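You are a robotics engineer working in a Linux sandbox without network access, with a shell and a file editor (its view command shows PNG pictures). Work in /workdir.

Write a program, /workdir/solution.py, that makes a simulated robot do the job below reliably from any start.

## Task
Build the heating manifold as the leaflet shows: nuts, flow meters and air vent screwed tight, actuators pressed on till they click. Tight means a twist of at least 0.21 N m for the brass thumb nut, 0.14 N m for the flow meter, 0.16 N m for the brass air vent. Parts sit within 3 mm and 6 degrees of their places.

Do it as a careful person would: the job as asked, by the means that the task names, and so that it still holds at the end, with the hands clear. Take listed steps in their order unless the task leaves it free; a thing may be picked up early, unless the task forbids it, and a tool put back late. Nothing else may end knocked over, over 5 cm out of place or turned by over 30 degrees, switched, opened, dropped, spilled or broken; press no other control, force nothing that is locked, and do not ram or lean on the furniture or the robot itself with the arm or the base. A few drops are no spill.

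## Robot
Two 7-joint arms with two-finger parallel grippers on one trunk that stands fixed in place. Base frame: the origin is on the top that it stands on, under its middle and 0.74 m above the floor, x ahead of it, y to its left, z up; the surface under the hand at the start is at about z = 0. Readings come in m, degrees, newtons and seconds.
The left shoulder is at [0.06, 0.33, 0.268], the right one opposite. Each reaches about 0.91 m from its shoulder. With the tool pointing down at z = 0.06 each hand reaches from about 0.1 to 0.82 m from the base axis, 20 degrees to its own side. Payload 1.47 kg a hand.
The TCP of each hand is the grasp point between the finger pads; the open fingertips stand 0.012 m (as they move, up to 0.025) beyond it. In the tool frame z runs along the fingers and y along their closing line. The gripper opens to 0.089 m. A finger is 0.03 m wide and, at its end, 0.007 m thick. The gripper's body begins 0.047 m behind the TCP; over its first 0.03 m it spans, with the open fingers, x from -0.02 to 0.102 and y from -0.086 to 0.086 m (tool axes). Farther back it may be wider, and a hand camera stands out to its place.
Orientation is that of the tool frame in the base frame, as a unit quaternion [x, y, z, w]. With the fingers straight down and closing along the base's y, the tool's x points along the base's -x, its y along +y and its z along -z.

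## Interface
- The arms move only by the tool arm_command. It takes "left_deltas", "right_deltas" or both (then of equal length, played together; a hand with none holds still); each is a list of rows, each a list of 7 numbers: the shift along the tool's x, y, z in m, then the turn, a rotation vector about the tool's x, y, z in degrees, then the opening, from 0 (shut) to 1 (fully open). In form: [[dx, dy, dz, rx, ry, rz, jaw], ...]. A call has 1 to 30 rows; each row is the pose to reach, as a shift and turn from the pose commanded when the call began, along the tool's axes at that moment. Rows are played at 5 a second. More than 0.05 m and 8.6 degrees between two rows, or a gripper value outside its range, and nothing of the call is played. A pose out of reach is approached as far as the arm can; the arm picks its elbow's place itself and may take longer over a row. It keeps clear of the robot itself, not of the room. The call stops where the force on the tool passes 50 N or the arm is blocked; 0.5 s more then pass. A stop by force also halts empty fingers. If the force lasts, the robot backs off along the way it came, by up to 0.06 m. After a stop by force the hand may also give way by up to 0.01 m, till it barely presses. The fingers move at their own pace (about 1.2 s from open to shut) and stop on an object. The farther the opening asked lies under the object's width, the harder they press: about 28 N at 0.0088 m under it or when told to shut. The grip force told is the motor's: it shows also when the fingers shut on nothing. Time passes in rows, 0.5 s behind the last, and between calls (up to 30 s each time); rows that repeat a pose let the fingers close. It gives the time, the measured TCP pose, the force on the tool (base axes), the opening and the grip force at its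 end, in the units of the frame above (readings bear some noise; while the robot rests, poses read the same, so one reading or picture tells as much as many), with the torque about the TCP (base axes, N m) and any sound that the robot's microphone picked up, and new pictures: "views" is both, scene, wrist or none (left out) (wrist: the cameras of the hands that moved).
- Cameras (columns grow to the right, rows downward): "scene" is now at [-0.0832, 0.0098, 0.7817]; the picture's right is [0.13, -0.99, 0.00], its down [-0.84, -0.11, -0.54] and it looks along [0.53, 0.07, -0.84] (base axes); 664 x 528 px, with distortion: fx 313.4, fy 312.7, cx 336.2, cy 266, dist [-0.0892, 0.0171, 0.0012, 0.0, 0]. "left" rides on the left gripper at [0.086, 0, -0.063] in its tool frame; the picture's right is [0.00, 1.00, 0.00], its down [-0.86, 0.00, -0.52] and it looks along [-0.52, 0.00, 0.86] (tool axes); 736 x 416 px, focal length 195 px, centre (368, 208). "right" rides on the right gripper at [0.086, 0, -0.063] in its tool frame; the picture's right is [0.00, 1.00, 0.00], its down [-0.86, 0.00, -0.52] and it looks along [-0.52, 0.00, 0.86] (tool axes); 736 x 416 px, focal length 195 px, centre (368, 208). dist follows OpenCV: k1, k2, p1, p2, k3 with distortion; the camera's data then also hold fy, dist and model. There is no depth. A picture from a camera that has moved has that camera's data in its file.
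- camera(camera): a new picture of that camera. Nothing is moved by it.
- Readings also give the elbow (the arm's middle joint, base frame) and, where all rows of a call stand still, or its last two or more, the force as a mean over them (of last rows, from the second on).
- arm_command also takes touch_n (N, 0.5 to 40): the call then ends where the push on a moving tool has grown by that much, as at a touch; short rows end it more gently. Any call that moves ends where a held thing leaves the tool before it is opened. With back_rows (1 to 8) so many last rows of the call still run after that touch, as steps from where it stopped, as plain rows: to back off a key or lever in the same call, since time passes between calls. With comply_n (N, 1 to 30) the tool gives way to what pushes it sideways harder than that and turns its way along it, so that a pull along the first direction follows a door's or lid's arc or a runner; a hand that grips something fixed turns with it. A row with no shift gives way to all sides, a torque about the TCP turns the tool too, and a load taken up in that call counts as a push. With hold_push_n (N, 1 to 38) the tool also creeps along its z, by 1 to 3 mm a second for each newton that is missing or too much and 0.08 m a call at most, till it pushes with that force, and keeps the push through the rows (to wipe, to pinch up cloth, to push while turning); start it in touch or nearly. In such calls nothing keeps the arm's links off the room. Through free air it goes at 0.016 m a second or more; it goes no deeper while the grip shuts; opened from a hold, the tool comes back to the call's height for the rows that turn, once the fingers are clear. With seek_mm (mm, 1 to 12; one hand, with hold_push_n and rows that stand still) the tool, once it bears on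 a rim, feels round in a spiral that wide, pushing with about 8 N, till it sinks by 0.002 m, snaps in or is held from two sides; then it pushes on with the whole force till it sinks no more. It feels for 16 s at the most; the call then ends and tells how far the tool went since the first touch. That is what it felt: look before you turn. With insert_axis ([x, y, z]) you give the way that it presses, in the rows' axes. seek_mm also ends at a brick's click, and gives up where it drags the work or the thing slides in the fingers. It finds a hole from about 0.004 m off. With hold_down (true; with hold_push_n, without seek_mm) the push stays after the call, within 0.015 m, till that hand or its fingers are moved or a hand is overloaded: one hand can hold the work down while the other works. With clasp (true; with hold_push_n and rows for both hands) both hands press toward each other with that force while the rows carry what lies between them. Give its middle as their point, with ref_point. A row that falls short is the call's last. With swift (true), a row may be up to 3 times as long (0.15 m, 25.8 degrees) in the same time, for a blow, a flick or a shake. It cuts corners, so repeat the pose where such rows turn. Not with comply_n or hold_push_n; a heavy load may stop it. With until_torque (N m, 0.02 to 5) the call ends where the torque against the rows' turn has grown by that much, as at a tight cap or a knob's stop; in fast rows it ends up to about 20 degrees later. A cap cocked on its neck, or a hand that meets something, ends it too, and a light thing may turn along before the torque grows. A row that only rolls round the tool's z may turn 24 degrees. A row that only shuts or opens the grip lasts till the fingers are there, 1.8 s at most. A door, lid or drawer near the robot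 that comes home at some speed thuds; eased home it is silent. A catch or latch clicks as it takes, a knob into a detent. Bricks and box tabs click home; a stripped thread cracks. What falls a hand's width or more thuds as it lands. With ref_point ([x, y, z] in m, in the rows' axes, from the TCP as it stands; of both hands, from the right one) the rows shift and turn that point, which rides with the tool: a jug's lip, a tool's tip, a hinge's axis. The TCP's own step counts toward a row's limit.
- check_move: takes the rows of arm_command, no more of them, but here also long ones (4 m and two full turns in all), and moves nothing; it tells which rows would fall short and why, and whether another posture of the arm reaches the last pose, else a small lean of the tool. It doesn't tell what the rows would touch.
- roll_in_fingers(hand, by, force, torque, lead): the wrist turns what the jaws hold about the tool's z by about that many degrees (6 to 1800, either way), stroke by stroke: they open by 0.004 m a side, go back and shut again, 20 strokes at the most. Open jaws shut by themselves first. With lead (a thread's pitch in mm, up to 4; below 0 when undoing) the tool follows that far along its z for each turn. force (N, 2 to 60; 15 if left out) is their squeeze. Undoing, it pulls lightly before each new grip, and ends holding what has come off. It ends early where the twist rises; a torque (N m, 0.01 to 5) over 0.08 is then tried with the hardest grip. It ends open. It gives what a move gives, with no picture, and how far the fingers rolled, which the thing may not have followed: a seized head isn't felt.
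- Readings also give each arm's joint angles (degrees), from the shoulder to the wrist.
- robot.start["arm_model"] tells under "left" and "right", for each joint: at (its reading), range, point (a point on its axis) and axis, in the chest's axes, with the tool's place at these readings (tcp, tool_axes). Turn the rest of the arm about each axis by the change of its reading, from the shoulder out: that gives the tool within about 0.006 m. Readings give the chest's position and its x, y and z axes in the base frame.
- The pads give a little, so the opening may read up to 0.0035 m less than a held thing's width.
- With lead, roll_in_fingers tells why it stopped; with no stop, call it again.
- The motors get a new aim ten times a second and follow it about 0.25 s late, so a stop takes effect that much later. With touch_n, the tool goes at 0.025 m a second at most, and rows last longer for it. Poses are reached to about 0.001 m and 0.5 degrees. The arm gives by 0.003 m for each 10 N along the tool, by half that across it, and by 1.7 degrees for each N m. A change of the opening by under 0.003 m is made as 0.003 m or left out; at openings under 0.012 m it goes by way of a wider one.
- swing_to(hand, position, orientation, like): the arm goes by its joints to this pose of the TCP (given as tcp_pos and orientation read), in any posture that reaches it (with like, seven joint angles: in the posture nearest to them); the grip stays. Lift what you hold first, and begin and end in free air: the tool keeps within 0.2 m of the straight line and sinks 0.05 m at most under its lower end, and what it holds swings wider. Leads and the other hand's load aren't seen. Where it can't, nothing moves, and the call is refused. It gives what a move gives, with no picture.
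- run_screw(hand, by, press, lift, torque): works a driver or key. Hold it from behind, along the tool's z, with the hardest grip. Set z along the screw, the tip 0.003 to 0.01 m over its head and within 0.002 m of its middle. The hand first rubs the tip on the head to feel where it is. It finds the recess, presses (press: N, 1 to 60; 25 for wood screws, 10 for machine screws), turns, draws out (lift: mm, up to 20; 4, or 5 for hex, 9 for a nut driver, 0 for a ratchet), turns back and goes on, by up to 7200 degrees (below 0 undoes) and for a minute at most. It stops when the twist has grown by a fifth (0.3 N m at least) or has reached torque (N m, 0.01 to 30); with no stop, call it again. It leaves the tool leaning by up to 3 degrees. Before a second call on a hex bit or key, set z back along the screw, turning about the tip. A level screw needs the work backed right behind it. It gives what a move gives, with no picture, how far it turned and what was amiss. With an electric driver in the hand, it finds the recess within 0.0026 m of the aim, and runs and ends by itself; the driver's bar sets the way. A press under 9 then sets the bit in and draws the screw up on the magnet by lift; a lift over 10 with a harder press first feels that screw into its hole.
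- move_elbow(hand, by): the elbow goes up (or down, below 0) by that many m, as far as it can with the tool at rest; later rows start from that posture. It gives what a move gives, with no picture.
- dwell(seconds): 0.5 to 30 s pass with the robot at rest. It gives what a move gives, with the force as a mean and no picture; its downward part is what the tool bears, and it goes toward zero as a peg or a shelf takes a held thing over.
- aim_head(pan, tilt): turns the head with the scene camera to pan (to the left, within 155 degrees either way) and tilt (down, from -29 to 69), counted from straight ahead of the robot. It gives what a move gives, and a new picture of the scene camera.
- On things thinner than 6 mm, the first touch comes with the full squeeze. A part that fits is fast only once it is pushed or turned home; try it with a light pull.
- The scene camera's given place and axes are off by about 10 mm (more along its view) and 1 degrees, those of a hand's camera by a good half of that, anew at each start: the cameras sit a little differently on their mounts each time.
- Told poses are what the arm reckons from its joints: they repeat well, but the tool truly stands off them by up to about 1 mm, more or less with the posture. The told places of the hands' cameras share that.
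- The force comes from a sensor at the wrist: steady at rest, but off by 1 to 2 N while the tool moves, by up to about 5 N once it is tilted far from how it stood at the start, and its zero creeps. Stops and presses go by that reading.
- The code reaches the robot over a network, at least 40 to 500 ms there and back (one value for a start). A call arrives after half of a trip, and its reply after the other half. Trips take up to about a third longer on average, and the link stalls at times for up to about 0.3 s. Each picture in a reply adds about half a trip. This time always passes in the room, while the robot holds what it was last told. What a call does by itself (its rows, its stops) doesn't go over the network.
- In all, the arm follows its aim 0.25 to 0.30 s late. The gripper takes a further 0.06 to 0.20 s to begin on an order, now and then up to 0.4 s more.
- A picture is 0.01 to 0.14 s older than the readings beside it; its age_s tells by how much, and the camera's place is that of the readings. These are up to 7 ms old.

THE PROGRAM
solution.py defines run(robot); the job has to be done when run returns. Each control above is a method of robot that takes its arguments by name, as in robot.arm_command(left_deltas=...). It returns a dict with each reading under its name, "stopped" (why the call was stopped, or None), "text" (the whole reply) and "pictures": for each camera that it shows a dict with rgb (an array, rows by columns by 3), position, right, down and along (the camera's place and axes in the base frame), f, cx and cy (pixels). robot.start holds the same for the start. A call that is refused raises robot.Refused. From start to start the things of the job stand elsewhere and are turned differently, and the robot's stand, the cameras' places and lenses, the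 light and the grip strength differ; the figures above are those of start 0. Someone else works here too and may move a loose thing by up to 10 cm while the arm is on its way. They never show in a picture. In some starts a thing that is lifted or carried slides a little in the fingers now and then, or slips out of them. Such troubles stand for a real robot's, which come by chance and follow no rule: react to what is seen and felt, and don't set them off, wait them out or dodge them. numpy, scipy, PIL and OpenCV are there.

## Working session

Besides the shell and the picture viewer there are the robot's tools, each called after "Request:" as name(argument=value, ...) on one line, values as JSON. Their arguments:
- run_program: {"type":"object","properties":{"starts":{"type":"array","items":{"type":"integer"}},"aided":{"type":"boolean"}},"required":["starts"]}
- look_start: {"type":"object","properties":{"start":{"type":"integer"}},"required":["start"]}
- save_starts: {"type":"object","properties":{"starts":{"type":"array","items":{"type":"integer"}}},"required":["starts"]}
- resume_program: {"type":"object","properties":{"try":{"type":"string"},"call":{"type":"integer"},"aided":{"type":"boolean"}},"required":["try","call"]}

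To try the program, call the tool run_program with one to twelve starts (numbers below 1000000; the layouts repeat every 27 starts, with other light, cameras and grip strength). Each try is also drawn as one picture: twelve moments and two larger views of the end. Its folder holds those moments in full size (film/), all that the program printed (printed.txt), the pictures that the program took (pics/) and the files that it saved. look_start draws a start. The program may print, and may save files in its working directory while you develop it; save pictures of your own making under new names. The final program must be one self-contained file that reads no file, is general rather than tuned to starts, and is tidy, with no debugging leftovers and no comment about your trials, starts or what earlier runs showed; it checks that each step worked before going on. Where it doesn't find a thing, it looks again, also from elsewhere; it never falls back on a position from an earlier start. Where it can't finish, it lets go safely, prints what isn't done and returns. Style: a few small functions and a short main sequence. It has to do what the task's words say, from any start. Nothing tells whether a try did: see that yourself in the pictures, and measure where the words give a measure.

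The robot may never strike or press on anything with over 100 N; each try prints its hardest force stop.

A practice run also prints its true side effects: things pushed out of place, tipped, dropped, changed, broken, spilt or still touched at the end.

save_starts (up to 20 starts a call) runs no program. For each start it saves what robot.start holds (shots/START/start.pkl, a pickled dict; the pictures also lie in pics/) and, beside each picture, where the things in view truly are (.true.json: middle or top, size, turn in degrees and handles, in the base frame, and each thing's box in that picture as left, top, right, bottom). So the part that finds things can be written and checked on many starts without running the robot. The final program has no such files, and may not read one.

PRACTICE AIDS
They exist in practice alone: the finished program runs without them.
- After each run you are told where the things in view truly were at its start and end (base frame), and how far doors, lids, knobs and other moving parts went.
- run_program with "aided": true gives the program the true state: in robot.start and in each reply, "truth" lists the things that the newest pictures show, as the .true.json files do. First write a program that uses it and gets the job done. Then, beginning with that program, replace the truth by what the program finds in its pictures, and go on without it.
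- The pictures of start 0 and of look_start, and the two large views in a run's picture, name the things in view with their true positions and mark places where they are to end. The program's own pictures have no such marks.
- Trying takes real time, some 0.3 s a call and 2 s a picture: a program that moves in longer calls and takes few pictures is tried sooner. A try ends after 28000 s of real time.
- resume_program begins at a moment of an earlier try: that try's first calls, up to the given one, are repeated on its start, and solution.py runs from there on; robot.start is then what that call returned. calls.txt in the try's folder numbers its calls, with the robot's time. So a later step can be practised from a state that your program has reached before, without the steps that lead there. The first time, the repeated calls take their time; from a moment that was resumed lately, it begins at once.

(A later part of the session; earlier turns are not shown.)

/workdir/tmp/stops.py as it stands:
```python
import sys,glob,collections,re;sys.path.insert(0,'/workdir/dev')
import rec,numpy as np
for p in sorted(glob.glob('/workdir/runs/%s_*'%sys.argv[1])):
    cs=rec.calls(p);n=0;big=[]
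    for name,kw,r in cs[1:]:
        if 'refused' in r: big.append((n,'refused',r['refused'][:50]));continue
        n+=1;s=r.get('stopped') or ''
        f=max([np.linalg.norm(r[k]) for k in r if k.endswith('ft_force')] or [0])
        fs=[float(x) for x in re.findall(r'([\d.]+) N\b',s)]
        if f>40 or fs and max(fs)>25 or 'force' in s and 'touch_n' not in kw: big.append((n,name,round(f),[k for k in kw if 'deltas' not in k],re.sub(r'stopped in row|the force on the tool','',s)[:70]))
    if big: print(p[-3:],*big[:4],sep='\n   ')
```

Request:
run_program(starts=[219,221,222,225,228,231,233,234,237,239,240,242], aided=true)

```text
start 219: the program ran to its end; ended at 443 s after 162 calls; force stops 0; side effects: none; picture: runs/028_start219/film.png
truly, at the start (base frame, m): red flow bar middle [0.421, 0.463, 0.047], turned -40.0 degrees; blue return bar middle [0.259, 0.222, 0.03], turned 167.0 degrees; clamp strap middle [0.218, 0.133, 0.017], turned 0.0 degrees; clamp strap middle [0.159, 0.089, 0.014], turned 168.0 degrees; red lock collar middle [0.169, -0.339, 0.016], turned 171.0 degrees; red lock collar middle [0.481, -0.264, 0.016], turned 36.0 degrees; red lock collar middle [0.528, -0.206, 0.016], turned 38.0 degrees; red thermometer middle [0.346, -0.176, 0.025], turned -86.0 degrees; blue thermometer middle [0.502, -0.334, 0.025], turned -39.0 degrees; brass thumb nut middle [0.231, 0.351, 0.016], turned 91.0 degrees; brass thumb nut middle [0.227, -0.302, 0.016], turned 98.0 degrees; flow meter middle [0.226, -0.012, 0.02], turned -140.0 degrees; flow meter middle [0.29, -0.187, 0.02], turned 115.0 degrees; flow meter middle [0.341, -0.296, 0.02], turned 128.0 degrees; brass air vent middle [0.035, -0.094, 0.016], turned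 173.0 degrees; white actuator middle [0.413, -0.138, 0.03], turned 123.0 degrees
truly, at the end (base frame, m): red flow bar middle [0.421, 0.463, 0.047], turned -40.0 degrees; blue return bar middle [0.259, -0.013, 0.045], turned -162.0 degrees; clamp strap middle [0.218, 0.133, 0.017], turned 0.0 degrees; clamp strap middle [0.159, 0.089, 0.014], turned 167.0 degrees; red lock collar middle [0.169, -0.339, 0.016], turned 171.0 degrees; red lock collar middle [0.481, -0.264, 0.016], turned 36.0 degrees; red lock collar middle [0.528, -0.206, 0.016], turned 38.0 degrees; red thermometer middle [0.346, -0.176, 0.025], turned -86.0 degrees; blue thermometer middle [0.502, -0.334, 0.025], turned -39.0 degrees; brass thumb nut middle [0.231, 0.351, 0.016], turned 91.0 degrees; brass thumb nut middle [0.227, -0.302, 0.016], turned 98.0 degrees; flow meter middle [0.22, -0.002, 0.02], turned -163.0 degrees; flow meter middle [0.29, -0.187, 0.02], turned 115.0 degrees; flow meter middle [0.341, -0.296, 0.02], turned 128.0 degrees; brass air vent middle [0.035, -0.094, 0.016], turned 173.0 degrees; white actuator middle [0.191, -0.135, 0.03], turned 91.0 degrees
Stopped: there is no room to lay the blue bar down.
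Not done: red bar, blue bar, strap, strap, nut, nut, meter, meter, meter, collar, collar, collar, vent, actuator, actuator, actuator, red thermometer, blue thermometer

start 221: the program ran to its end; ended at 1595 s after 614 calls; force stops 0; side effects: none; picture: runs/028_start221/film.png
truly, at the start (base frame, m): red flow bar middle [0.385, 0.506, 0.022], turned -162.0 degrees; blue return bar middle [0.408, 0.295, 0.051], turned 0.0 degrees; clamp strap middle [0.247, 0.194, 0.014], turned -54.0 degrees; clamp strap middle [0.273, -0.096, 0.017], turned 169.0 degrees; red lock collar middle [0.42, -0.377, 0.016], turned 92.0 degrees; red lock collar middle [0.2, -0.287, 0.013], turned -157.0 degrees; red lock collar middle [0.398, -0.298, 0.016], turned 151.0 degrees; red thermometer middle [0.503, -0.268, 0.025], turned 163.0 degrees; blue thermometer middle [0.351, -0.394, 0.012], turned 42.0 degrees; brass thumb nut middle [0.201, 0.101, 0.012], turned -100.0 degrees; brass thumb nut middle [0.211, -0.105, 0.016], turned 111.0 degrees; flow meter middle [0.348, -0.282, 0.02], turned -118.0 degrees; flow meter middle [0.217, -0.364, 0.019], turned -94.0 degrees; flow meter middle [0.283, -0.389, 0.016], turned -104.0 degrees; brass air vent middle [0.48, -0.199, 0.025], turned -59.0 degrees; white actuator middle [0.368, -0.169, 0.03], turned 40.0 degrees
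truly, at the end (base frame, m): red flow bar middle [0.454, 0.051, 0.061], turned -90.0 degrees; blue return bar middle [0.363, 0.054, 0.061], turned -90.0 degrees; clamp strap middle [0.405, 0.156, 0.061], turned -45.0 degrees; clamp strap middle [0.409, -0.037, 0.085], turned -90.0 degrees; red lock collar middle [0.42, -0.377, 0.016], turned 92.0 degrees; red lock collar middle [0.2, -0.287, 0.013], turned -157.0 degrees; red lock collar middle [0.398, -0.298, 0.016], turned 151.0 degrees; red thermometer middle [0.503, -0.268, 0.025], turned 163.0 degrees; blue thermometer middle [0.351, -0.394, 0.012], turned 42.0 degrees; brass thumb nut middle [0.201, 0.101, 0.012], turned -100.0 degrees; brass thumb nut middle [0.211, -0.105, 0.016], turned 111.0 degrees; flow meter middle [0.349, -0.282, 0.02], turned -118.0 degrees; flow meter middle [0.216, -0.364, 0.019], turned -135.0 degrees; flow meter middle [0.287, -0.39, 0.016], turned -48.0 degrees; brass air vent middle [0.48, -0.199, 0.025], turned -59.0 degrees; white actuator middle [0.368, -0.169, 0.03], turned 40.0 degrees
Stopped: no strap was found that can be taken.
Not done: strap, nut, nut, meter, meter, meter, collar, collar, collar, vent, actuator, actuator, actuator, red thermometer, blue thermometer

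start 222: the program ran to its end; ended at 2252 s after 790 calls; force stops 0; side effects: none; picture: runs/028_start222/film.png
truly, at the start (base frame, m): red flow bar middle [0.408, 0.285, 0.051], turned 0.0 degrees; blue return bar middle [0.24, 0.221, 0.047], turned -175.0 degrees; clamp strap middle [0.221, -0.04, 0.012], turned 91.0 degrees; clamp strap middle [0.268, -0.135, 0.017], turned 0.0 degrees; red lock collar middle [0.3, -0.263, 0.016], turned 104.0 degrees; red lock collar middle [0.444, -0.241, 0.016], turned -63.0 degrees; red lock collar middle [0.22, -0.479, 0.016], turned -150.0 degrees; red thermometer middle [0.453, -0.375, 0.027], turned -24.0 degrees; blue thermometer middle [0.336, -0.457, 0.025], turned -177.0 degrees; brass thumb nut middle [0.427, 0.149, 0.016], turned 172.0 degrees; brass thumb nut middle [0.252, -0.285, 0.016], turned 77.0 degrees; flow meter middle [0.245, -0.379, 0.02], turned 96.0 degrees; flow meter middle [0.128, -0.122, 0.011], turned 147.0 degrees; flow meter middle [0.308, -0.35, 0.02], turned -98.0 degrees; brass air vent middle [0.407, -0.309, 0.025], turned -173.0 degrees; white actuator middle [0.55, -0.425, 0.03], turned 138.0 degrees
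truly, at the end (base frame, m): red flow bar middle [0.454, -0.05, 0.06], turned -90.0 degrees; blue return bar middle [0.364, -0.05, 0.06], turned -90.0 degrees; clamp strap middle [0.41, -0.137, 0.079], turned 90.0 degrees; clamp strap middle [0.41, 0.039, 0.079], turned -90.0 degrees; red lock collar middle [0.455, 0.0, 0.102], turned 68.0 degrees; red lock collar middle [0.454, -0.05, 0.102], turned -62.0 degrees; red lock collar middle [0.453, -0.1, 0.102], turned -156.0 degrees; red thermometer middle [0.454, -0.178, 0.094], turned -148.0 degrees; blue thermometer middle [0.365, -0.178, 0.094], turned 179.0 degrees; brass thumb nut middle [0.408, 0.038, 0.094], turned 133.0 degrees; brass thumb nut middle [0.408, -0.138, 0.094], turned 44.0 degrees; flow meter middle [0.454, -0.1, 0.112], turned -105.0 degrees; flow meter middle [0.454, 0.0, 0.112], turned 137.0 degrees; flow meter middle [0.454, -0.05, 0.112], turned -101.0 degrees; brass air vent middle [0.454, 0.078, 0.109], turned -45.0 degrees; white actuator middle [0.364, 0.0, 0.107], turned -114.0 degrees
The manifold is built.

start 225: the program ran to its end; ended at 2454 s after 807 calls; force stops 1, the hardest at 50 N; side effects: none; picture: runs/028_start225/film.png
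truly, at the start (base frame, m): red flow bar middle [0.42, 0.417, 0.051], turned -179.0 degrees; blue return bar middle [0.408, 0.345, 0.051], turned 0.0 degrees; clamp strap middle [0.213, 0.189, 0.012], turned -43.0 degrees; clamp strap middle [0.205, -0.123, 0.012], turned -95.0 degrees; red lock collar middle [0.305, -0.118, 0.016], turned 158.0 degrees; red lock collar middle [0.514, -0.185, 0.016], turned 157.0 degrees; red lock collar middle [0.203, -0.229, 0.014], turned -168.0 degrees; red thermometer middle [0.301, -0.334, 0.016], turned -43.0 degrees; blue thermometer middle [0.49, -0.317, 0.025], turned 91.0 degrees; brass thumb nut middle [0.42, 0.492, 0.016], turned 150.0 degrees; brass thumb nut middle [0.464, -0.153, 0.016], turned 87.0 degrees; flow meter middle [0.461, -0.206, 0.02], turned 47.0 degrees; flow meter middle [0.217, -0.039, 0.018], turned 67.0 degrees; flow meter middle [0.348, -0.266, 0.02], turned -155.0 degrees; brass air vent middle [0.121, 0.058, 0.016], turned 5.0 degrees; white actuator middle [0.412, -0.202, 0.03], turned -54.0 degrees
truly, at the end (base frame, m): red flow bar middle [0.454, 0.101, 0.06], turned -90.0 degrees; blue return bar middle [0.364, 0.1, 0.06], turned -90.0 degrees; clamp strap middle [0.41, 0.013, 0.079], turned -89.0 degrees; clamp strap middle [0.409, 0.189, 0.079], turned -90.0 degrees; red lock collar middle [0.454, 0.151, 0.102], turned -161.0 degrees; red lock collar middle [0.454, 0.101, 0.102], turned -167.0 degrees; red lock collar middle [0.454, 0.051, 0.102], turned 132.0 degrees; red thermometer middle [0.454, -0.027, 0.094], turned -46.0 degrees; blue thermometer middle [0.365, -0.028, 0.094], turned 94.0 degrees; brass thumb nut middle [0.408, 0.188, 0.094], turned 111.0 degrees; brass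 thumb nut middle [0.408, 0.012, 0.094], turned 41.0 degrees; flow meter middle [0.454, 0.151, 0.112], turned -70.0 degrees; flow meter middle [0.454, 0.101, 0.112], turned -108.0 degrees; flow meter middle [0.454, 0.051, 0.112], turned -97.0 degrees; brass air vent middle [0.454, 0.229, 0.109], turned 29.0 degrees; white actuator middle [0.364, 0.1, 0.107], turned -27.0 degrees
The manifold is built.

start 228: the program ran to its end; ended at 2655 s after 878 calls; force stops 0; side effects: none; picture: runs/028_start228/film.png
truly, at the start (base frame, m): red flow bar middle [0.433, 0.404, 0.048], turned -139.0 degrees; blue return bar middle [0.408, 0.245, 0.051], turned 0.0 degrees; clamp strap middle [0.234, 0.098, 0.014], turned -36.0 degrees; clamp strap middle [0.237, -0.068, 0.014], turned 141.0 degrees; red lock collar middle [0.396, -0.362, 0.016], turned 118.0 degrees; red lock collar middle [0.332, -0.434, 0.014], turned -12.0 degrees; red lock collar middle [0.2, -0.358, 0.012], turned -155.0 degrees; red thermometer middle [0.261, -0.251, 0.025], turned 103.0 degrees; blue thermometer middle [0.254, -0.437, 0.016], turned 18.0 degrees; brass thumb nut middle [0.216, 0.208, 0.016], turned -135.0 degrees; brass thumb nut middle [0.548, -0.335, 0.016], turned -158.0 degrees; flow meter middle [0.194, -0.295, 0.016], turned -154.0 degrees; flow meter middle [0.407, -0.417, 0.018], turned 161.0 degrees; flow meter middle [0.493, -0.399, 0.02], turned -82.0 degrees; brass air vent middle [0.091, -0.196, 0.016], turned -172.0 degrees; white actuator middle [0.287, -0.341, 0.03], turned 58.0 degrees
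truly, at the end (base frame, m): red flow bar middle [0.453, -0.001, 0.06], turned -90.0 degrees; blue return bar middle [0.364, -0.001, 0.06], turned -90.0 degrees; clamp strap middle [0.409, 0.088, 0.079], turned -90.0 degrees; clamp strap middle [0.409, -0.089, 0.079], turned 90.0 degrees; red lock collar middle [0.452, 0.05, 0.102], turned 151.0 degrees; red lock collar middle [0.453, -0.001, 0.102], turned 23.0 degrees; red lock collar middle [0.453, -0.051, 0.102], turned -178.0 degrees; red thermometer middle [0.454, -0.128, 0.094], turned 112.0 degrees; blue thermometer middle [0.364, -0.128, 0.094], turned 17.0 degrees; brass thumb nut middle [0.408, -0.088, 0.094], turned -164.0 degrees; brass thumb nut middle [0.408, 0.088, 0.094], turned -167.0 degrees; flow meter middle [0.453, -0.001, 0.112], turned 97.0 degrees; flow meter middle [0.452, 0.049, 0.112], turned -95.0 degrees; flow meter middle [0.453, -0.051, 0.112], turned -75.0 degrees; brass air vent middle [0.452, 0.127, 0.109], turned 128.0 degrees; white actuator middle [0.364, -0.051, 0.107], turned -96.0 degrees
The manifold is built.

start 231: the program ran to its end; ended at 2400 s after 851 calls; force stops 0; side effects: none; picture: runs/028_start231/film.png
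truly, at the start (base frame, m): red flow bar middle [0.342, 0.398, 0.05], turned -21.0 degrees; blue return bar middle [0.408, 0.295, 0.051], turned 0.0 degrees; clamp strap middle [0.241, 0.149, 0.017], turned -165.0 degrees; clamp strap middle [0.257, -0.133, 0.017], turned -14.0 degrees; red lock collar middle [0.374, -0.141, 0.016], turned -34.0 degrees; red lock collar middle [0.328, -0.253, 0.016], turned -90.0 degrees; red lock collar middle [0.457, -0.275, 0.016], turned 73.0 degrees; red thermometer middle [0.573, -0.334, 0.025], turned 57.0 degrees; blue thermometer middle [0.464, -0.439, 0.016], turned 161.0 degrees; brass thumb nut middle [0.217, 0.293, 0.016], turned 53.0 degrees; brass thumb nut middle [0.332, -0.308, 0.016], turned 4.0 degrees; flow meter middle [0.403, -0.301, 0.02], turned 4.0 degrees; flow meter middle [0.158, -0.258, 0.011], turned -44.0 degrees; flow meter middle [0.259, -0.257, 0.02], turned -164.0 degrees; brass air vent middle [0.19, -0.143, 0.02], turned -177.0 degrees; white actuator middle [0.372, -0.394, 0.026], turned -114.0 degrees
truly, at the end (base frame, m): red flow bar middle [0.453, 0.048, 0.06], turned -90.0 degrees; blue return bar middle [0.364, 0.051, 0.06], turned -90.0 degrees; clamp strap middle [0.409, -0.04, 0.079], turned -91.0 degrees; clamp strap middle [0.41, 0.138, 0.079], turned -90.0 degrees; red lock collar middle [0.454, 0.048, 0.102], turned -32.0 degrees; red lock collar middle [0.453, 0.098, 0.102], turned -121.0 degrees; red lock collar middle [0.452, -0.002, 0.102], turned 66.0 degrees; red thermometer middle [0.453, -0.08, 0.094], turned 56.0 degrees; blue thermometer middle [0.364, -0.078, 0.094], turned -79.0 degrees; brass thumb nut middle [0.408, -0.038, 0.094], turned 25.0 degrees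; brass thumb nut middle [0.408, 0.138, 0.094], turned -21.0 degrees; flow meter middle [0.454, 0.098, 0.112], turned -77.0 degrees; flow meter middle [0.453, -0.002, 0.112], turned -8.0 degrees; flow meter middle [0.453, 0.048, 0.112], turned -102.0 degrees; brass air vent middle [0.454, 0.176, 0.109], turned 89.0 degrees; white actuator middle [0.364, 0.101, 0.107], turned 50.0 degrees
The manifold is built.

start 233: the program ran to its end; ended at 2121 s after 754 calls; force stops 0; side effects: none; picture: runs/028_start233/film.png
truly, at the start (base frame, m): red flow bar middle [0.434, 0.289, 0.048], turned -2.0 degrees; blue return bar middle [0.408, 0.245, 0.051], turned 0.0 degrees; clamp strap middle [0.2, 0.143, 0.012], turned 77.0 degrees; clamp strap middle [0.203, 0.081, 0.012], turned -99.0 degrees; red lock collar middle [0.229, -0.411, 0.016], turned -113.0 degrees; red lock collar middle [0.423, -0.436, 0.013], turned -105.0 degrees; red lock collar middle [0.222, -0.148, 0.016], turned 75.0 degrees; red thermometer middle [0.289, -0.443, 0.016], turned -53.0 degrees; blue thermometer middle [0.569, -0.279, 0.025], turned -109.0 degrees; brass thumb nut middle [0.281, 0.357, 0.016], turned -23.0 degrees; brass thumb nut middle [0.319, -0.187, 0.016], turned 13.0 degrees; flow meter middle [0.311, -0.377, 0.02], turned 179.0 degrees; flow meter middle [0.219, -0.336, 0.018], turned -85.0 degrees; flow meter middle [0.319, -0.317, 0.02], turned -157.0 degrees; brass air vent middle [0.253, -0.199, 0.025], turned 88.0 degrees; white actuator middle [0.233, 0.013, 0.03], turned 74.0 degrees
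truly, at the end (base frame, m): red flow bar middle [0.452, 0.0, 0.06], turned -91.0 degrees; blue return bar middle [0.362, 0.0, 0.06], turned -90.0 degrees; clamp strap middle [0.408, -0.087, 0.079], turned 90.0 degrees; clamp strap middle [0.409, 0.088, 0.079], turned -91.0 degrees; red lock collar middle [0.453, 0.0, 0.102], turned -108.0 degrees; red lock collar middle [0.452, -0.05, 0.102], turned -60.0 degrees; red lock collar middle [0.453, 0.05, 0.102], turned 65.0 degrees; red thermometer middle [0.452, -0.128, 0.094], turned -45.0 degrees; blue thermometer middle [0.362, -0.128, 0.094], turned -105.0 degrees; brass thumb nut middle [0.407, -0.088, 0.094], turned -51.0 degrees; brass thumb nut middle [0.408, 0.088, 0.094], turned -19.0 degrees; flow meter middle [0.452, 0.0, 0.112], turned -105.0 degrees; flow meter middle [0.452, -0.05, 0.112], turned -68.0 degrees; flow meter middle [0.453, 0.05, 0.112], turned -95.0 degrees; brass air vent middle [0.454, 0.128, 0.109], turned -105.0 degrees; white actuator middle [0.362, 0.0, 0.107], turned 108.0 degrees
The manifold is built.

start 234: the program ran to its end; ended at 2458 s after 815 calls; force stops 0; side effects: none; picture: runs/028_start234/film.png
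truly, at the start (base frame, m): red flow bar middle [0.385, 0.493, 0.048], turned -40.0 degrees; blue return bar middle [0.358, 0.345, 0.051], turned 0.0 degrees; clamp strap middle [0.168, 0.368, 0.017], turned 178.0 degrees; clamp strap middle [0.193, -0.019, 0.013], turned 86.0 degrees; red lock collar middle [0.426, -0.337, 0.013], turned -180.0 degrees; red lock collar middle [0.456, -0.256, 0.016], turned -17.0 degrees; red lock collar middle [0.257, -0.339, 0.012], turned 14.0 degrees; red thermometer middle [0.481, -0.342, 0.016], turned -53.0 degrees; blue thermometer middle [0.333, -0.339, 0.016], turned 68.0 degrees; brass thumb nut middle [0.172, 0.035, 0.016], turned -1.0 degrees; brass thumb nut middle [0.149, -0.124, 0.011], turned -162.0 degrees; flow meter middle [0.3, -0.236, 0.02], turned -23.0 degrees; flow meter middle [0.204, -0.307, 0.02], turned 164.0 degrees; flow meter middle [0.152, -0.221, 0.015], turned -65.0 degrees; brass air vent middle [0.379, -0.265, 0.025], turned -64.0 degrees; white actuator middle [0.363, -0.128, 0.03], turned 45.0 degrees
truly, at the end (base frame, m): red flow bar middle [0.403, 0.099, 0.06], turned -90.0 degrees; blue return bar middle [0.314, 0.1, 0.06], turned -90.0 degrees; clamp strap middle [0.359, 0.013, 0.079], turned 90.0 degrees; clamp strap middle [0.358, 0.189, 0.079], turned 91.0 degrees; red lock collar middle [0.404, 0.049, 0.102], turned -174.0 degrees; red lock collar middle [0.403, 0.149, 0.102], turned 3.0 degrees; red lock collar middle [0.404, 0.099, 0.102], turned 4.0 degrees; red thermometer middle [0.403, -0.029, 0.094], turned -50.0 degrees; blue thermometer middle [0.315, -0.027, 0.094], turned 74.0 degrees; brass thumb nut middle [0.358, 0.188, 0.094], turned -42.0 degrees; brass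 thumb nut middle [0.358, 0.012, 0.094], turned 137.0 degrees; flow meter middle [0.403, 0.149, 0.112], turned -73.0 degrees; flow meter middle [0.403, 0.099, 0.112], turned -113.0 degrees; flow meter middle [0.403, 0.049, 0.112], turned -80.0 degrees; brass air vent middle [0.404, 0.227, 0.109], turned -51.0 degrees; white actuator middle [0.314, 0.05, 0.107], turned -92.0 degrees
The manifold is built.

start 237: the program ran to its end; ended at 2361 s after 805 calls; force stops 0; side effects: none; picture: runs/028_start237/film.png
truly, at the start (base frame, m): red flow bar middle [0.408, 0.335, 0.051], turned 0.0 degrees; blue return bar middle [0.408, 0.245, 0.051], turned 0.0 degrees; clamp strap middle [0.221, 0.081, 0.012], turned 68.0 degrees; clamp strap middle [0.268, -0.085, 0.017], turned 0.0 degrees; red lock collar middle [0.333, -0.325, 0.016], turned -43.0 degrees; red lock collar middle [0.499, -0.446, 0.011], turned -24.0 degrees; red lock collar middle [0.461, -0.202, 0.016], turned -89.0 degrees; red thermometer middle [0.562, -0.379, 0.025], turned 106.0 degrees; blue thermometer middle [0.262, -0.401, 0.025], turned -123.0 degrees; brass thumb nut middle [0.343, 0.379, 0.016], turned -87.0 degrees; brass thumb nut middle [0.195, -0.3, 0.009], turned 59.0 degrees; flow meter middle [0.529, -0.261, 0.02], turned -74.0 degrees; flow meter middle [0.503, -0.341, 0.02], turned 147.0 degrees; flow meter middle [0.351, -0.191, 0.02], turned 152.0 degrees; brass air vent middle [0.434, -0.348, 0.025], turned 80.0 degrees; white actuator middle [0.262, -0.241, 0.03], turned -12.0 degrees
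truly, at the end (base frame, m): red flow bar middle [0.454, 0.0, 0.06], turned -90.0 degrees; blue return bar middle [0.364, 0.0, 0.06], turned -90.0 degrees; clamp strap middle [0.409, 0.087, 0.079], turned 90.0 degrees; clamp strap middle [0.408, -0.088, 0.079], turned 90.0 degrees; red lock collar middle [0.453, 0.051, 0.102], turned 2.0 degrees; red lock collar middle [0.453, -0.049, 0.102], turned -10.0 degrees; red lock collar middle [0.454, 0.001, 0.102], turned -91.0 degrees; red thermometer middle [0.454, -0.127, 0.094], turned 107.0 degrees; blue thermometer middle [0.364, -0.127, 0.094], turned -120.0 degrees; brass thumb nut middle [0.408, 0.088, 0.094], turned -124.0 degrees; brass thumb nut middle [0.408, -0.088, 0.094], turned -8.0 degrees; flow meter middle [0.454, 0.0, 0.112], turned -61.0 degrees; flow meter middle [0.454, -0.05, 0.112], turned -94.0 degrees; flow meter middle [0.454, 0.05, 0.112], turned -98.0 degrees; brass air vent middle [0.454, 0.128, 0.109], turned 178.0 degrees; white actuator middle [0.364, 0.0, 0.107], turned -26.0 degrees
The manifold is built.

start 239: the program ran to its end; ended at 2373 s after 814 calls; force stops 0; side effects: none; picture: runs/028_start239/film.png
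truly, at the start (base frame, m): red flow bar middle [0.408, 0.385, 0.051], turned 0.0 degrees; blue return bar middle [0.392, 0.306, 0.051], turned -5.0 degrees; clamp strap middle [0.229, 0.112, 0.013], turned 113.0 degrees; clamp strap middle [0.194, -0.333, 0.01], turned -164.0 degrees; red lock collar middle [0.223, -0.199, 0.016], turned 114.0 degrees; red lock collar middle [0.395, -0.19, 0.016], turned -5.0 degrees; red lock collar middle [0.472, -0.365, 0.016], turned -143.0 degrees; red thermometer middle [0.558, -0.241, 0.025], turned 102.0 degrees; blue thermometer middle [0.296, -0.238, 0.025], turned -96.0 degrees; brass thumb nut middle [0.341, 0.448, 0.016], turned 11.0 degrees; brass thumb nut middle [0.336, -0.154, 0.016], turned 54.0 degrees; flow meter middle [0.248, -0.407, 0.014], turned -138.0 degrees; flow meter middle [0.471, -0.287, 0.02], turned -53.0 degrees; flow meter middle [0.418, -0.456, 0.011], turned -33.0 degrees; brass air vent middle [0.496, -0.145, 0.024], turned 57.0 degrees; white actuator middle [0.389, -0.315, 0.03], turned -174.0 degrees
truly, at the end (base frame, m): red flow bar middle [0.454, 0.05, 0.06], turned -90.0 degrees; blue return bar middle [0.364, 0.05, 0.06], turned -90.0 degrees; clamp strap middle [0.41, 0.138, 0.079], turned -90.0 degrees; clamp strap middle [0.41, -0.039, 0.079], turned 90.0 degrees; red lock collar middle [0.455, 0.0, 0.102], turned 149.0 degrees; red lock collar middle [0.455, 0.1, 0.102], turned -31.0 degrees; red lock collar middle [0.454, 0.05, 0.102], turned -148.0 degrees; red thermometer middle [0.455, -0.078, 0.094], turned 96.0 degrees; blue thermometer middle [0.364, -0.079, 0.094], turned -91.0 degrees; brass thumb nut middle [0.408, -0.038, 0.094], turned -20.0 degrees; brass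 thumb nut middle [0.408, 0.138, 0.094], turned 18.0 degrees; flow meter middle [0.454, 0.0, 0.112], turned 1.0 degrees; flow meter middle [0.454, 0.1, 0.112], turned -76.0 degrees; flow meter middle [0.454, 0.05, 0.112], turned -74.0 degrees; brass air vent middle [0.454, 0.178, 0.109], turned -55.0 degrees; white actuator middle [0.364, 0.0, 0.107], turned -144.0 degrees
The manifold is built.

start 240: the program ran to its end; ended at 2482 s after 794 calls; force stops 0; side effects: none; picture: runs/028_start240/film.png
truly, at the start (base frame, m): red flow bar middle [0.405, 0.42, 0.047], turned 167.0 degrees; blue return bar middle [0.468, 0.273, 0.05], turned -5.0 degrees; clamp strap middle [0.144, 0.077, 0.012], turned 40.0 degrees; clamp strap middle [0.215, -0.19, 0.017], turned 171.0 degrees; red lock collar middle [0.159, -0.014, 0.016], turned 81.0 degrees; red lock collar middle [0.165, -0.298, 0.016], turned -158.0 degrees; red lock collar middle [0.483, -0.354, 0.016], turned 107.0 degrees; red thermometer middle [0.201, -0.395, 0.025], turned -112.0 degrees; blue thermometer middle [0.372, -0.437, 0.016], turned -141.0 degrees; brass thumb nut middle [0.177, 0.207, 0.016], turned 2.0 degrees; brass thumb nut middle [0.151, -0.148, 0.012], turned 100.0 degrees; flow meter middle [0.145, -0.089, 0.011], turned -30.0 degrees; flow meter middle [0.445, -0.21, 0.02], turned -45.0 degrees; flow meter middle [0.387, -0.306, 0.02], turned -103.0 degrees; brass air vent middle [0.236, -0.531, 0.016], turned 77.0 degrees; white actuator middle [0.436, -0.422, 0.03], turned 165.0 degrees
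truly, at the end (base frame, m): red flow bar middle [0.404, -0.001, 0.06], turned -90.0 degrees; blue return bar middle [0.314, -0.001, 0.06], turned -90.0 degrees; clamp strap middle [0.359, -0.09, 0.079], turned 91.0 degrees; clamp strap middle [0.359, 0.087, 0.079], turned 90.0 degrees; red lock collar middle [0.403, -0.002, 0.102], turned 84.0 degrees; red lock collar middle [0.405, -0.051, 0.102], turned 142.0 degrees; red lock collar middle [0.403, 0.048, 0.102], turned 101.0 degrees; red thermometer middle [0.405, -0.129, 0.094], turned -108.0 degrees; blue thermometer middle [0.315, -0.128, 0.094], turned -142.0 degrees; brass thumb nut middle [0.358, 0.088, 0.094], turned -31.0 degrees; brass thumb nut middle [0.358, -0.088, 0.094], turned 175.0 degrees; flow meter middle [0.404, -0.051, 0.112], turned 83.0 degrees; flow meter middle [0.404, -0.001, 0.112], turned -78.0 degrees; flow meter middle [0.403, 0.049, 0.112], turned -44.0 degrees; brass air vent middle [0.403, 0.127, 0.109], turned -82.0 degrees; white actuator middle [0.314, -0.051, 0.107], turned -118.0 degrees
The manifold is built.

start 242: the program ran to its end; ended at 2205 s after 772 calls; force stops 0; side effects: none; picture: runs/028_start242/film.png
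truly, at the start (base frame, m): red flow bar middle [0.387, 0.398, 0.048], turned 11.0 degrees; blue return bar middle [0.358, 0.245, 0.051], turned 0.0 degrees; clamp strap middle [0.143, 0.031, 0.012], turned 92.0 degrees; clamp strap middle [0.166, -0.146, 0.013], turned -141.0 degrees; red lock collar middle [0.201, -0.24, 0.016], turned -101.0 degrees; red lock collar middle [0.149, -0.245, 0.012], turned -25.0 degrees; red lock collar middle [0.167, -0.439, 0.012], turned -176.0 degrees; red thermometer middle [0.163, -0.36, 0.025], turned 1.0 degrees; blue thermometer middle [0.432, -0.418, 0.025], turned 133.0 degrees; brass thumb nut middle [0.151, 0.144, 0.012], turned 30.0 degrees; brass thumb nut middle [0.398, -0.282, 0.016], turned -6.0 degrees; flow meter middle [0.338, -0.279, 0.02], turned -142.0 degrees; flow meter middle [0.254, -0.302, 0.02], turned -56.0 degrees; flow meter middle [0.264, -0.407, 0.02], turned -77.0 degrees; brass air vent middle [0.369, -0.566, 0.016], turned -89.0 degrees; white actuator middle [0.353, -0.215, 0.035], turned -90.0 degrees
truly, at the end (base frame, m): red flow bar middle [0.403, 0.0, 0.06], turned -90.0 degrees; blue return bar middle [0.314, 0.0, 0.06], turned -90.0 degrees; clamp strap middle [0.359, 0.089, 0.079], turned 91.0 degrees; clamp strap middle [0.358, -0.089, 0.079], turned -90.0 degrees; red lock collar middle [0.403, 0.049, 0.102], turned -103.0 degrees; red lock collar middle [0.404, -0.049, 0.102], turned 48.0 degrees; red lock collar middle [0.404, 0.0, 0.102], turned -126.0 degrees; red thermometer middle [0.404, -0.128, 0.094], turned 2.0 degrees; blue thermometer middle [0.314, -0.127, 0.094], turned 138.0 degrees; brass thumb nut middle [0.358, -0.088, 0.094], turned 40.0 degrees; brass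 thumb nut middle [0.358, 0.088, 0.094], turned -44.0 degrees; flow meter middle [0.403, 0.0, 0.112], turned -91.0 degrees; flow meter middle [0.403, -0.05, 0.112], turned -73.0 degrees; flow meter middle [0.403, 0.05, 0.112], turned -75.0 degrees; brass air vent middle [0.403, 0.128, 0.109], turned 5.0 degrees; white actuator middle [0.314, 0.05, 0.107], turned -96.0 degrees
The manifold is built.
```

```bash
cd /workdir; cut -c1-210 runs/028_start219/notes.txt | head -40; python3 tmp/stops.py 028
```

```text
[14 36s] left base [357.6,50.2,15.0] -0.151 miss 0.383 [9.4,6.1,-15.7]
[25 76s] right base [357.6,51.2,15.0] -0.427 miss 0.435 [-1.1,-2.5,-9.9]
[59 155s] found blue bar(260,222,32|84){-1.4,0.1,-1.9|-2} red bar(421,463,45|0){0.2,-0.4,1.6|0} strap(218,134,16|0){0.0,-0.6,1.2|0} strap(158,89,12|8){1.0,-0.5,1.6|2} actuator(408,-278,30|90) actuator(405,-426,
[59 155s] === step 0
[68 209s] take actuator(413,-136,30|90){-0.1,-1.6,0.2|0} right tilt 15 cost 138 fits 0 spare 16
[74 223s] hold actuator(418,-145,97|90){-0.7,-0.6,-0.7|0} 1.72 0.431 41.6
[80 244s] laid down actuator(192,-123,30|90)
[89 268s] take blue bar(259,221,31|82){-0.3,0.8,-0.9|0} left tilt 8 cost 139 fits 0 spare 16
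[95 283s] hold blue bar(258,226,96|83){2.5,-2.5,-14.8|0} 1.21 0.0527 67.5
[103 299s] hold blue bar(265,1,114|47){2.2,-9.5,-10.2|1} 1.22 0.0392 67.5
[103 299s] pass blue bar(266,4,116|47){1.3,-11.7,-11.7|1} -> blue bar(265,2,116|47){2.3,-9.7,-12.0|1} [1.2,0.06]
[105 302s] short 35.4 width 48 32
[105 302s] TROUBLE the fingers did not close on the blue bar
[112 314s] TROUBLE there is no room to lay the blue bar down
[115 321s] TROUBLE there is no room to lay the blue bar down
[118 327s] TROUBLE there is no room to lay the blue bar down
[121 333s] TROUBLE there is no room to lay the blue bar down
[124 339s] TROUBLE there is no room to lay the blue bar down
[127 345s] TROUBLE there is no room to lay the blue bar down
[130 352s] TROUBLE there is no room to lay the blue bar down
[133 358s] TROUBLE there is no room to lay the blue bar down
[136 364s] TROUBLE there is no room to lay the blue bar down
[139 370s] TROUBLE there is no room to lay the blue bar down
[142 376s] TROUBLE there is no room to lay the blue bar down
[145 382s] TROUBLE there is no room to lay the blue bar down
[148 387s] TROUBLE there is no room to lay the blue bar down
[151 392s] TROUBLE there is no room to lay the blue bar down
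[162 443s] end real 969 cpu 154
225
   (678, 'arm_command', 5, ['hold_push_n'], ' 6 (left hand):  passed its limit at 50 N (the readings are from after')
```

```bash
cd /workdir; grep -v "^\[[0-9]* [0-9]*s\] found" runs/028_start221/notes.txt | cut -c1-170 | sed -n 3,95p
```

```text
[58 153s] === step 0
[62 190s] take blue bar(410,295,50|0){-1.9,-0.1,1.4|0} left tilt 0 cost 0 fits 1 spare 16
[68 203s] hold blue bar(411,296,117|0){-2.5,-0.5,0.9|0} 1.73 0.323 31.9
[72 209s] hold blue bar(365,51,98|0){-0.9,1.3,1.3|0} 1.75 0.29 31.9
[72 209s] track [0.01,-0.05] -0.215 base [408.8,50.1] [0.57,0.5]
[74 215s] poke [0.0,0.0] -0.664 [0.02,-0.31] [0.6,0.0,-4.9]
[80 224s] track [0.22,0.65] -0.0851 base [409.0,50.6] [0.76,0.59]
[80 224s] inspect blue bar(365,52,60|3){-1.3,-0.6,1.0|-3} [-0.91,1.29,-0.5] [2.6,-0.1,-0.1] [1.38,0.49]
[80 224s] === step 1
[87 247s] take red bar(386,506,22|94){-0.5,0.3,-0.2|2} left tilt 4 cost 74 fits 0 spare 16
[93 260s] hold red bar(386,509,90|93){-1.5,-0.1,0.3|3} 1.39 0.297 68.4
[101 277s] hold red bar(311,7,151|54){-0.3,-0.6,0.9|1} 1.59 0.31 68.4
[101 277s] pass red bar(311,6,152|54){-0.1,-0.1,0.4|1} -> red bar(312,5,152|53){-1.2,0.7,0.1|2} [1.63,0.39]
[109 295s] hold red bar(313,5,151|54){-2.0,0.7,-1.0|0} 1.38 0.159 32.3
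[114 306s] hold red bar(454,50,99|0){-0.8,1.2,-1.1|1} 1.17 0.19 31.9
[114 306s] track [-0.56,-0.5] 0.48 base [408.4,49.8] [-0.06,0.22]
[116 312s] poke [0.0,0.0] 0.474 [0.46,0.17] [-0.5,0.0,-5.6]
[126 338s] track [-0.01,-0.8] 0.0706 base [408.4,48.9] [0.25,0.59]
[126 338s] inspect red bar(455,52,61|0){-0.6,0.2,0.1|0} [-2.5,1.2,0.4] [0.27,0.12,0.01] [1.56,0.52]
[126 338s] TROUBLE the red bar does not sit on its seat
[130 345s] === step 1
[136 360s] take red bar(455,51,61|0){-0.7,0.6,-0.3|0} left tilt 0 cost 0 fits 1 spare 16
[142 374s] hold red bar(456,52,130|0){-1.6,0.9,-1.0|0} 1.78 0.423 31.9
[145 377s] hold red bar(454,49,98|0){-0.9,0.8,-0.4|0} 1.73 0.426 31.9
[145 377s] track [-0.08,1.23] -0.224 base [408.3,50.3] [0.21,0.31]
[147 382s] poke [0.0,0.0] 0.948 [0.36,-0.72] [0.0,0.5,-4.8]
[156 401s] track [0.78,0.08] -0.302 base [409.1,50.6] [0.15,0.55]
[156 401s] inspect red bar(455,51,61|0){-0.9,-0.1,0.4|0} [-0.6,0.77,0.05] [-0.23,-0.2,0.1] [1.48,0.49]
[160 407s] track [0.49,-0.66] 0.000332 base [409.6,50.0] [0.16,0.5]
[160 407s] inspect red bar(454,50,61|2){-0.2,0.5,0.4|-2} [-0.6,-0.41,0.14] [-1.56,-0.15,0.03] [1.43,0.49]
[164 413s] track [-0.28,-0.19] -0.0603 base [409.3,49.7] [0.1,0.49]
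[164 413s] inspect blue bar(365,51,60|1){-0.8,0.4,1.2|-1} [-0.78,0.46,-0.71] [-0.28,0.51,-0.11] [1.26,0.45]
[164 413s] === step 2
[171 430s] take strap(273,-95,16|0){-0.1,-0.7,0.5|0} right tilt 0 cost 0 fits 1 spare 16
[177 442s] hold strap(273,-95,84|0){-0.2,-0.8,-0.4|0} 1.81 0.412 20
[179 447s] TROUBLE the strap slipped
[187 456s] === step 2
[194 478s] take strap(385,88,97|85){-3.1,-1.6,-7.6|48} left tilt 6 cost 98 fits 0 spare 16
[197 487s] short 1.61 width 0 10
[197 487s] TROUBLE the fingers did not close on the strap
[205 496s] === step 2
[209 511s] gone strap(388,80,95|90){-4.8,10.1,-6.9|65} [0.72,0.03]
[213 526s] gone strap(428,114,25|90) [0.26,0.3]
[217 537s] take strap(246,194,17|0){0.8,-0.3,-2.6|3} left tilt 0 cost 21 fits 1 spare 16
[223 552s] hold strap(247,195,84|0){-0.6,0.2,-2.4|2} 1.78 0.374 20
[226 556s] hold strap(410,137,123|0){-0.5,-0.4,-2.2|3} 1.89 0.199 20
[226 556s] track [-1.05,1.32] 0.285 base [408.7,51.0] [1.14,0.42] [1.05,0.45] [0.9,0.28]
[228 563s] poke [0.0,0.0] 1.4 [0.44,0.29] [0.3,0.4,0.3]
[234 570s] track [0.4,0.21] -0.184 base [408.8,51.2] [1.07,0.54] [1.26,0.45] [0.9,0.28]
[234 570s] inspect strap(409,140,81|0){0.2,-1.2,-0.5|1} [-0.09,0.93,0.53] [0.0,-0.32,0.37] [1.98,0.5]
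[236 579s] lips -0.362
[237 581s] === step 3
[237 581s] TROUBLE no strap was found that can be taken
[249 602s] === step 3
[249 602s] TROUBLE the strap cannot be got at
[288 697s] === step 3
[288 697s] TROUBLE no strap was found that can be taken
[338 840s] === step 3
[342 875s] take strap(383,89,82|15){-0.4,0.5,5.8|142} left tilt 3 cost 155 fits 0 spare 16
[348 887s] hold strap(382,92,150|15){-0.1,0.5,6.8|147} 1.86 0.375 20
[352 899s] laid down strap(244,0,16|0)
[360 918s] take strap(244,1,17|0){-1.0,-0.9,0.5|180} right tilt 0 cost 6 fits 1 spare 16
[366 930s] hold strap(245,1,85|0){-0.7,-0.1,0.2|180} 1.76 0.345 20
[369 934s] hold strap(409,-37,124|0){-1.3,0.2,-0.8|180} 1.85 0.364 20
[369 934s] track [0.37,-0.68] 0.516 base [408.4,50.6] [0.68,0.62] [1.64,0.46] [1.41,0.37]
[371 940s] poke [0.0,0.0] 4.91 [0.71,0.33] [0.2,0.3,0.5]
[377 946s] track [-0.09,0.38] 0.155 base [408.1,50.9] [0.79,0.58] [1.52,0.45] [1.26,0.37]
[377 946s] inspect strap(409,-36,80|1){-0.2,-0.5,5.5|179} [0.25,0.57,-0.46] [-0.36,-0.64,-0.55] [1.99,0.47]
[379 955s] lips 4.74
[380 956s] TROUBLE the strap lies on its back
[384 962s] === step 3
[388 966s] gone strap(409,-37,85|180){-0.0,0.0,-0.0|0} [0.14,0.5]
[388 966s] TROUBLE no strap was found that can be taken
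[396 981s] === step 3
[404 1006s] gone strap(469,44,27|90) [0.01,0.71]
[404 1006s] TROUBLE no strap was found that can be taken
[458 1126s] === step 3
[458 1126s] TROUBLE no strap was found that can be taken
[507 1267s] === step 3
[507 1267s] TROUBLE no strap was found that can be taken
[558 1409s] === step 3
[558 1409s] TROUBLE no strap was found that can be taken
[608 1552s] === step 3
[608 1552s] TROUBLE no strap was found that can be taken
[614 1594s] end real 2140 cpu 531
```

```bash
cd /workdir; cat tmp/show.py; for r in runs/02[4578]_*; do s=$(grep -o "the [a-z ]* slipped" $r/notes.txt | sed 's/the //;s/ slipped//' | tr '\n' ','); sl=$(grep -c SLID $r/notes.txt); echo -n "${r##*start}[$s|$sl] "; done; echo; python3 tmp/show.py 028_start221 185 187 192 194 224 226 340 342
```

```text
"""show.py RUN idx... : tiles pictures of a run (by call number) to tmp/show.png"""
import sys;sys.path.insert(0,'/workdir/dev')
from rec import calls
import cv2,numpy as np,glob
run=sys.argv[1];want=[int(a) for a in sys.argv[2:]]
cs=calls('/workdir/runs/'+run);k=-1;ims=[]
for n,kw,r in cs:
    k+='refused' not in r
    if k in want and r.get('pictures'):
        for cam,p in r['pictures'].items():
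            im=cv2.imread('/workdir/runs/'+run+'/'+p['rgb']);cv2.putText(im,'%d %s'%(k,cam),(5,20),0,0.7,(0,255,255),2);ims.append(im)
while len(ims)%2: ims.append(ims[0]*0)
cv2.imwrite('/workdir/tmp/show.png',np.vstack([np.hstack(ims[i:i+2]) for i in range(0,len(ims),2)]))
137[|3] 139[|4] 142[|1] 143[|6] 144[|8] 145[|3] 146[|5] 149[strap,nut,actuator,actuator,|4] 151[red bar,meter,|6] 154[|11] 155[|6] 157[|4] 162[nut,|0] 163[|0] 165[blue bar,|0] 167[blue bar,meter,meter,meter,|1] 168[|0] 174[|0] 175[|0] 177[|0] 179[nut,actuator,|1] 186[|0] 187[vent,|0] 188[|1] 189[|0] 192[blue bar,blue bar,blue bar,|1] 194[nut,meter,|1] 195[meter,meter,actuator,|0] 201[meter,|0] 204[|0] 206[blue bar,strap,meter,|0] 207[strap,|1] 210[|0] 212[|0] 213[|0] 215[red bar,red bar,strap,|0] 219[|0] 221[strap,|0] 222[|0] 225[|1] 228[strap,vent,|0] 231[actuator,actuator,|0] 233[|1] 234[|1] 237[|0] 239[|0] 240[|0] 242[|0] 
```

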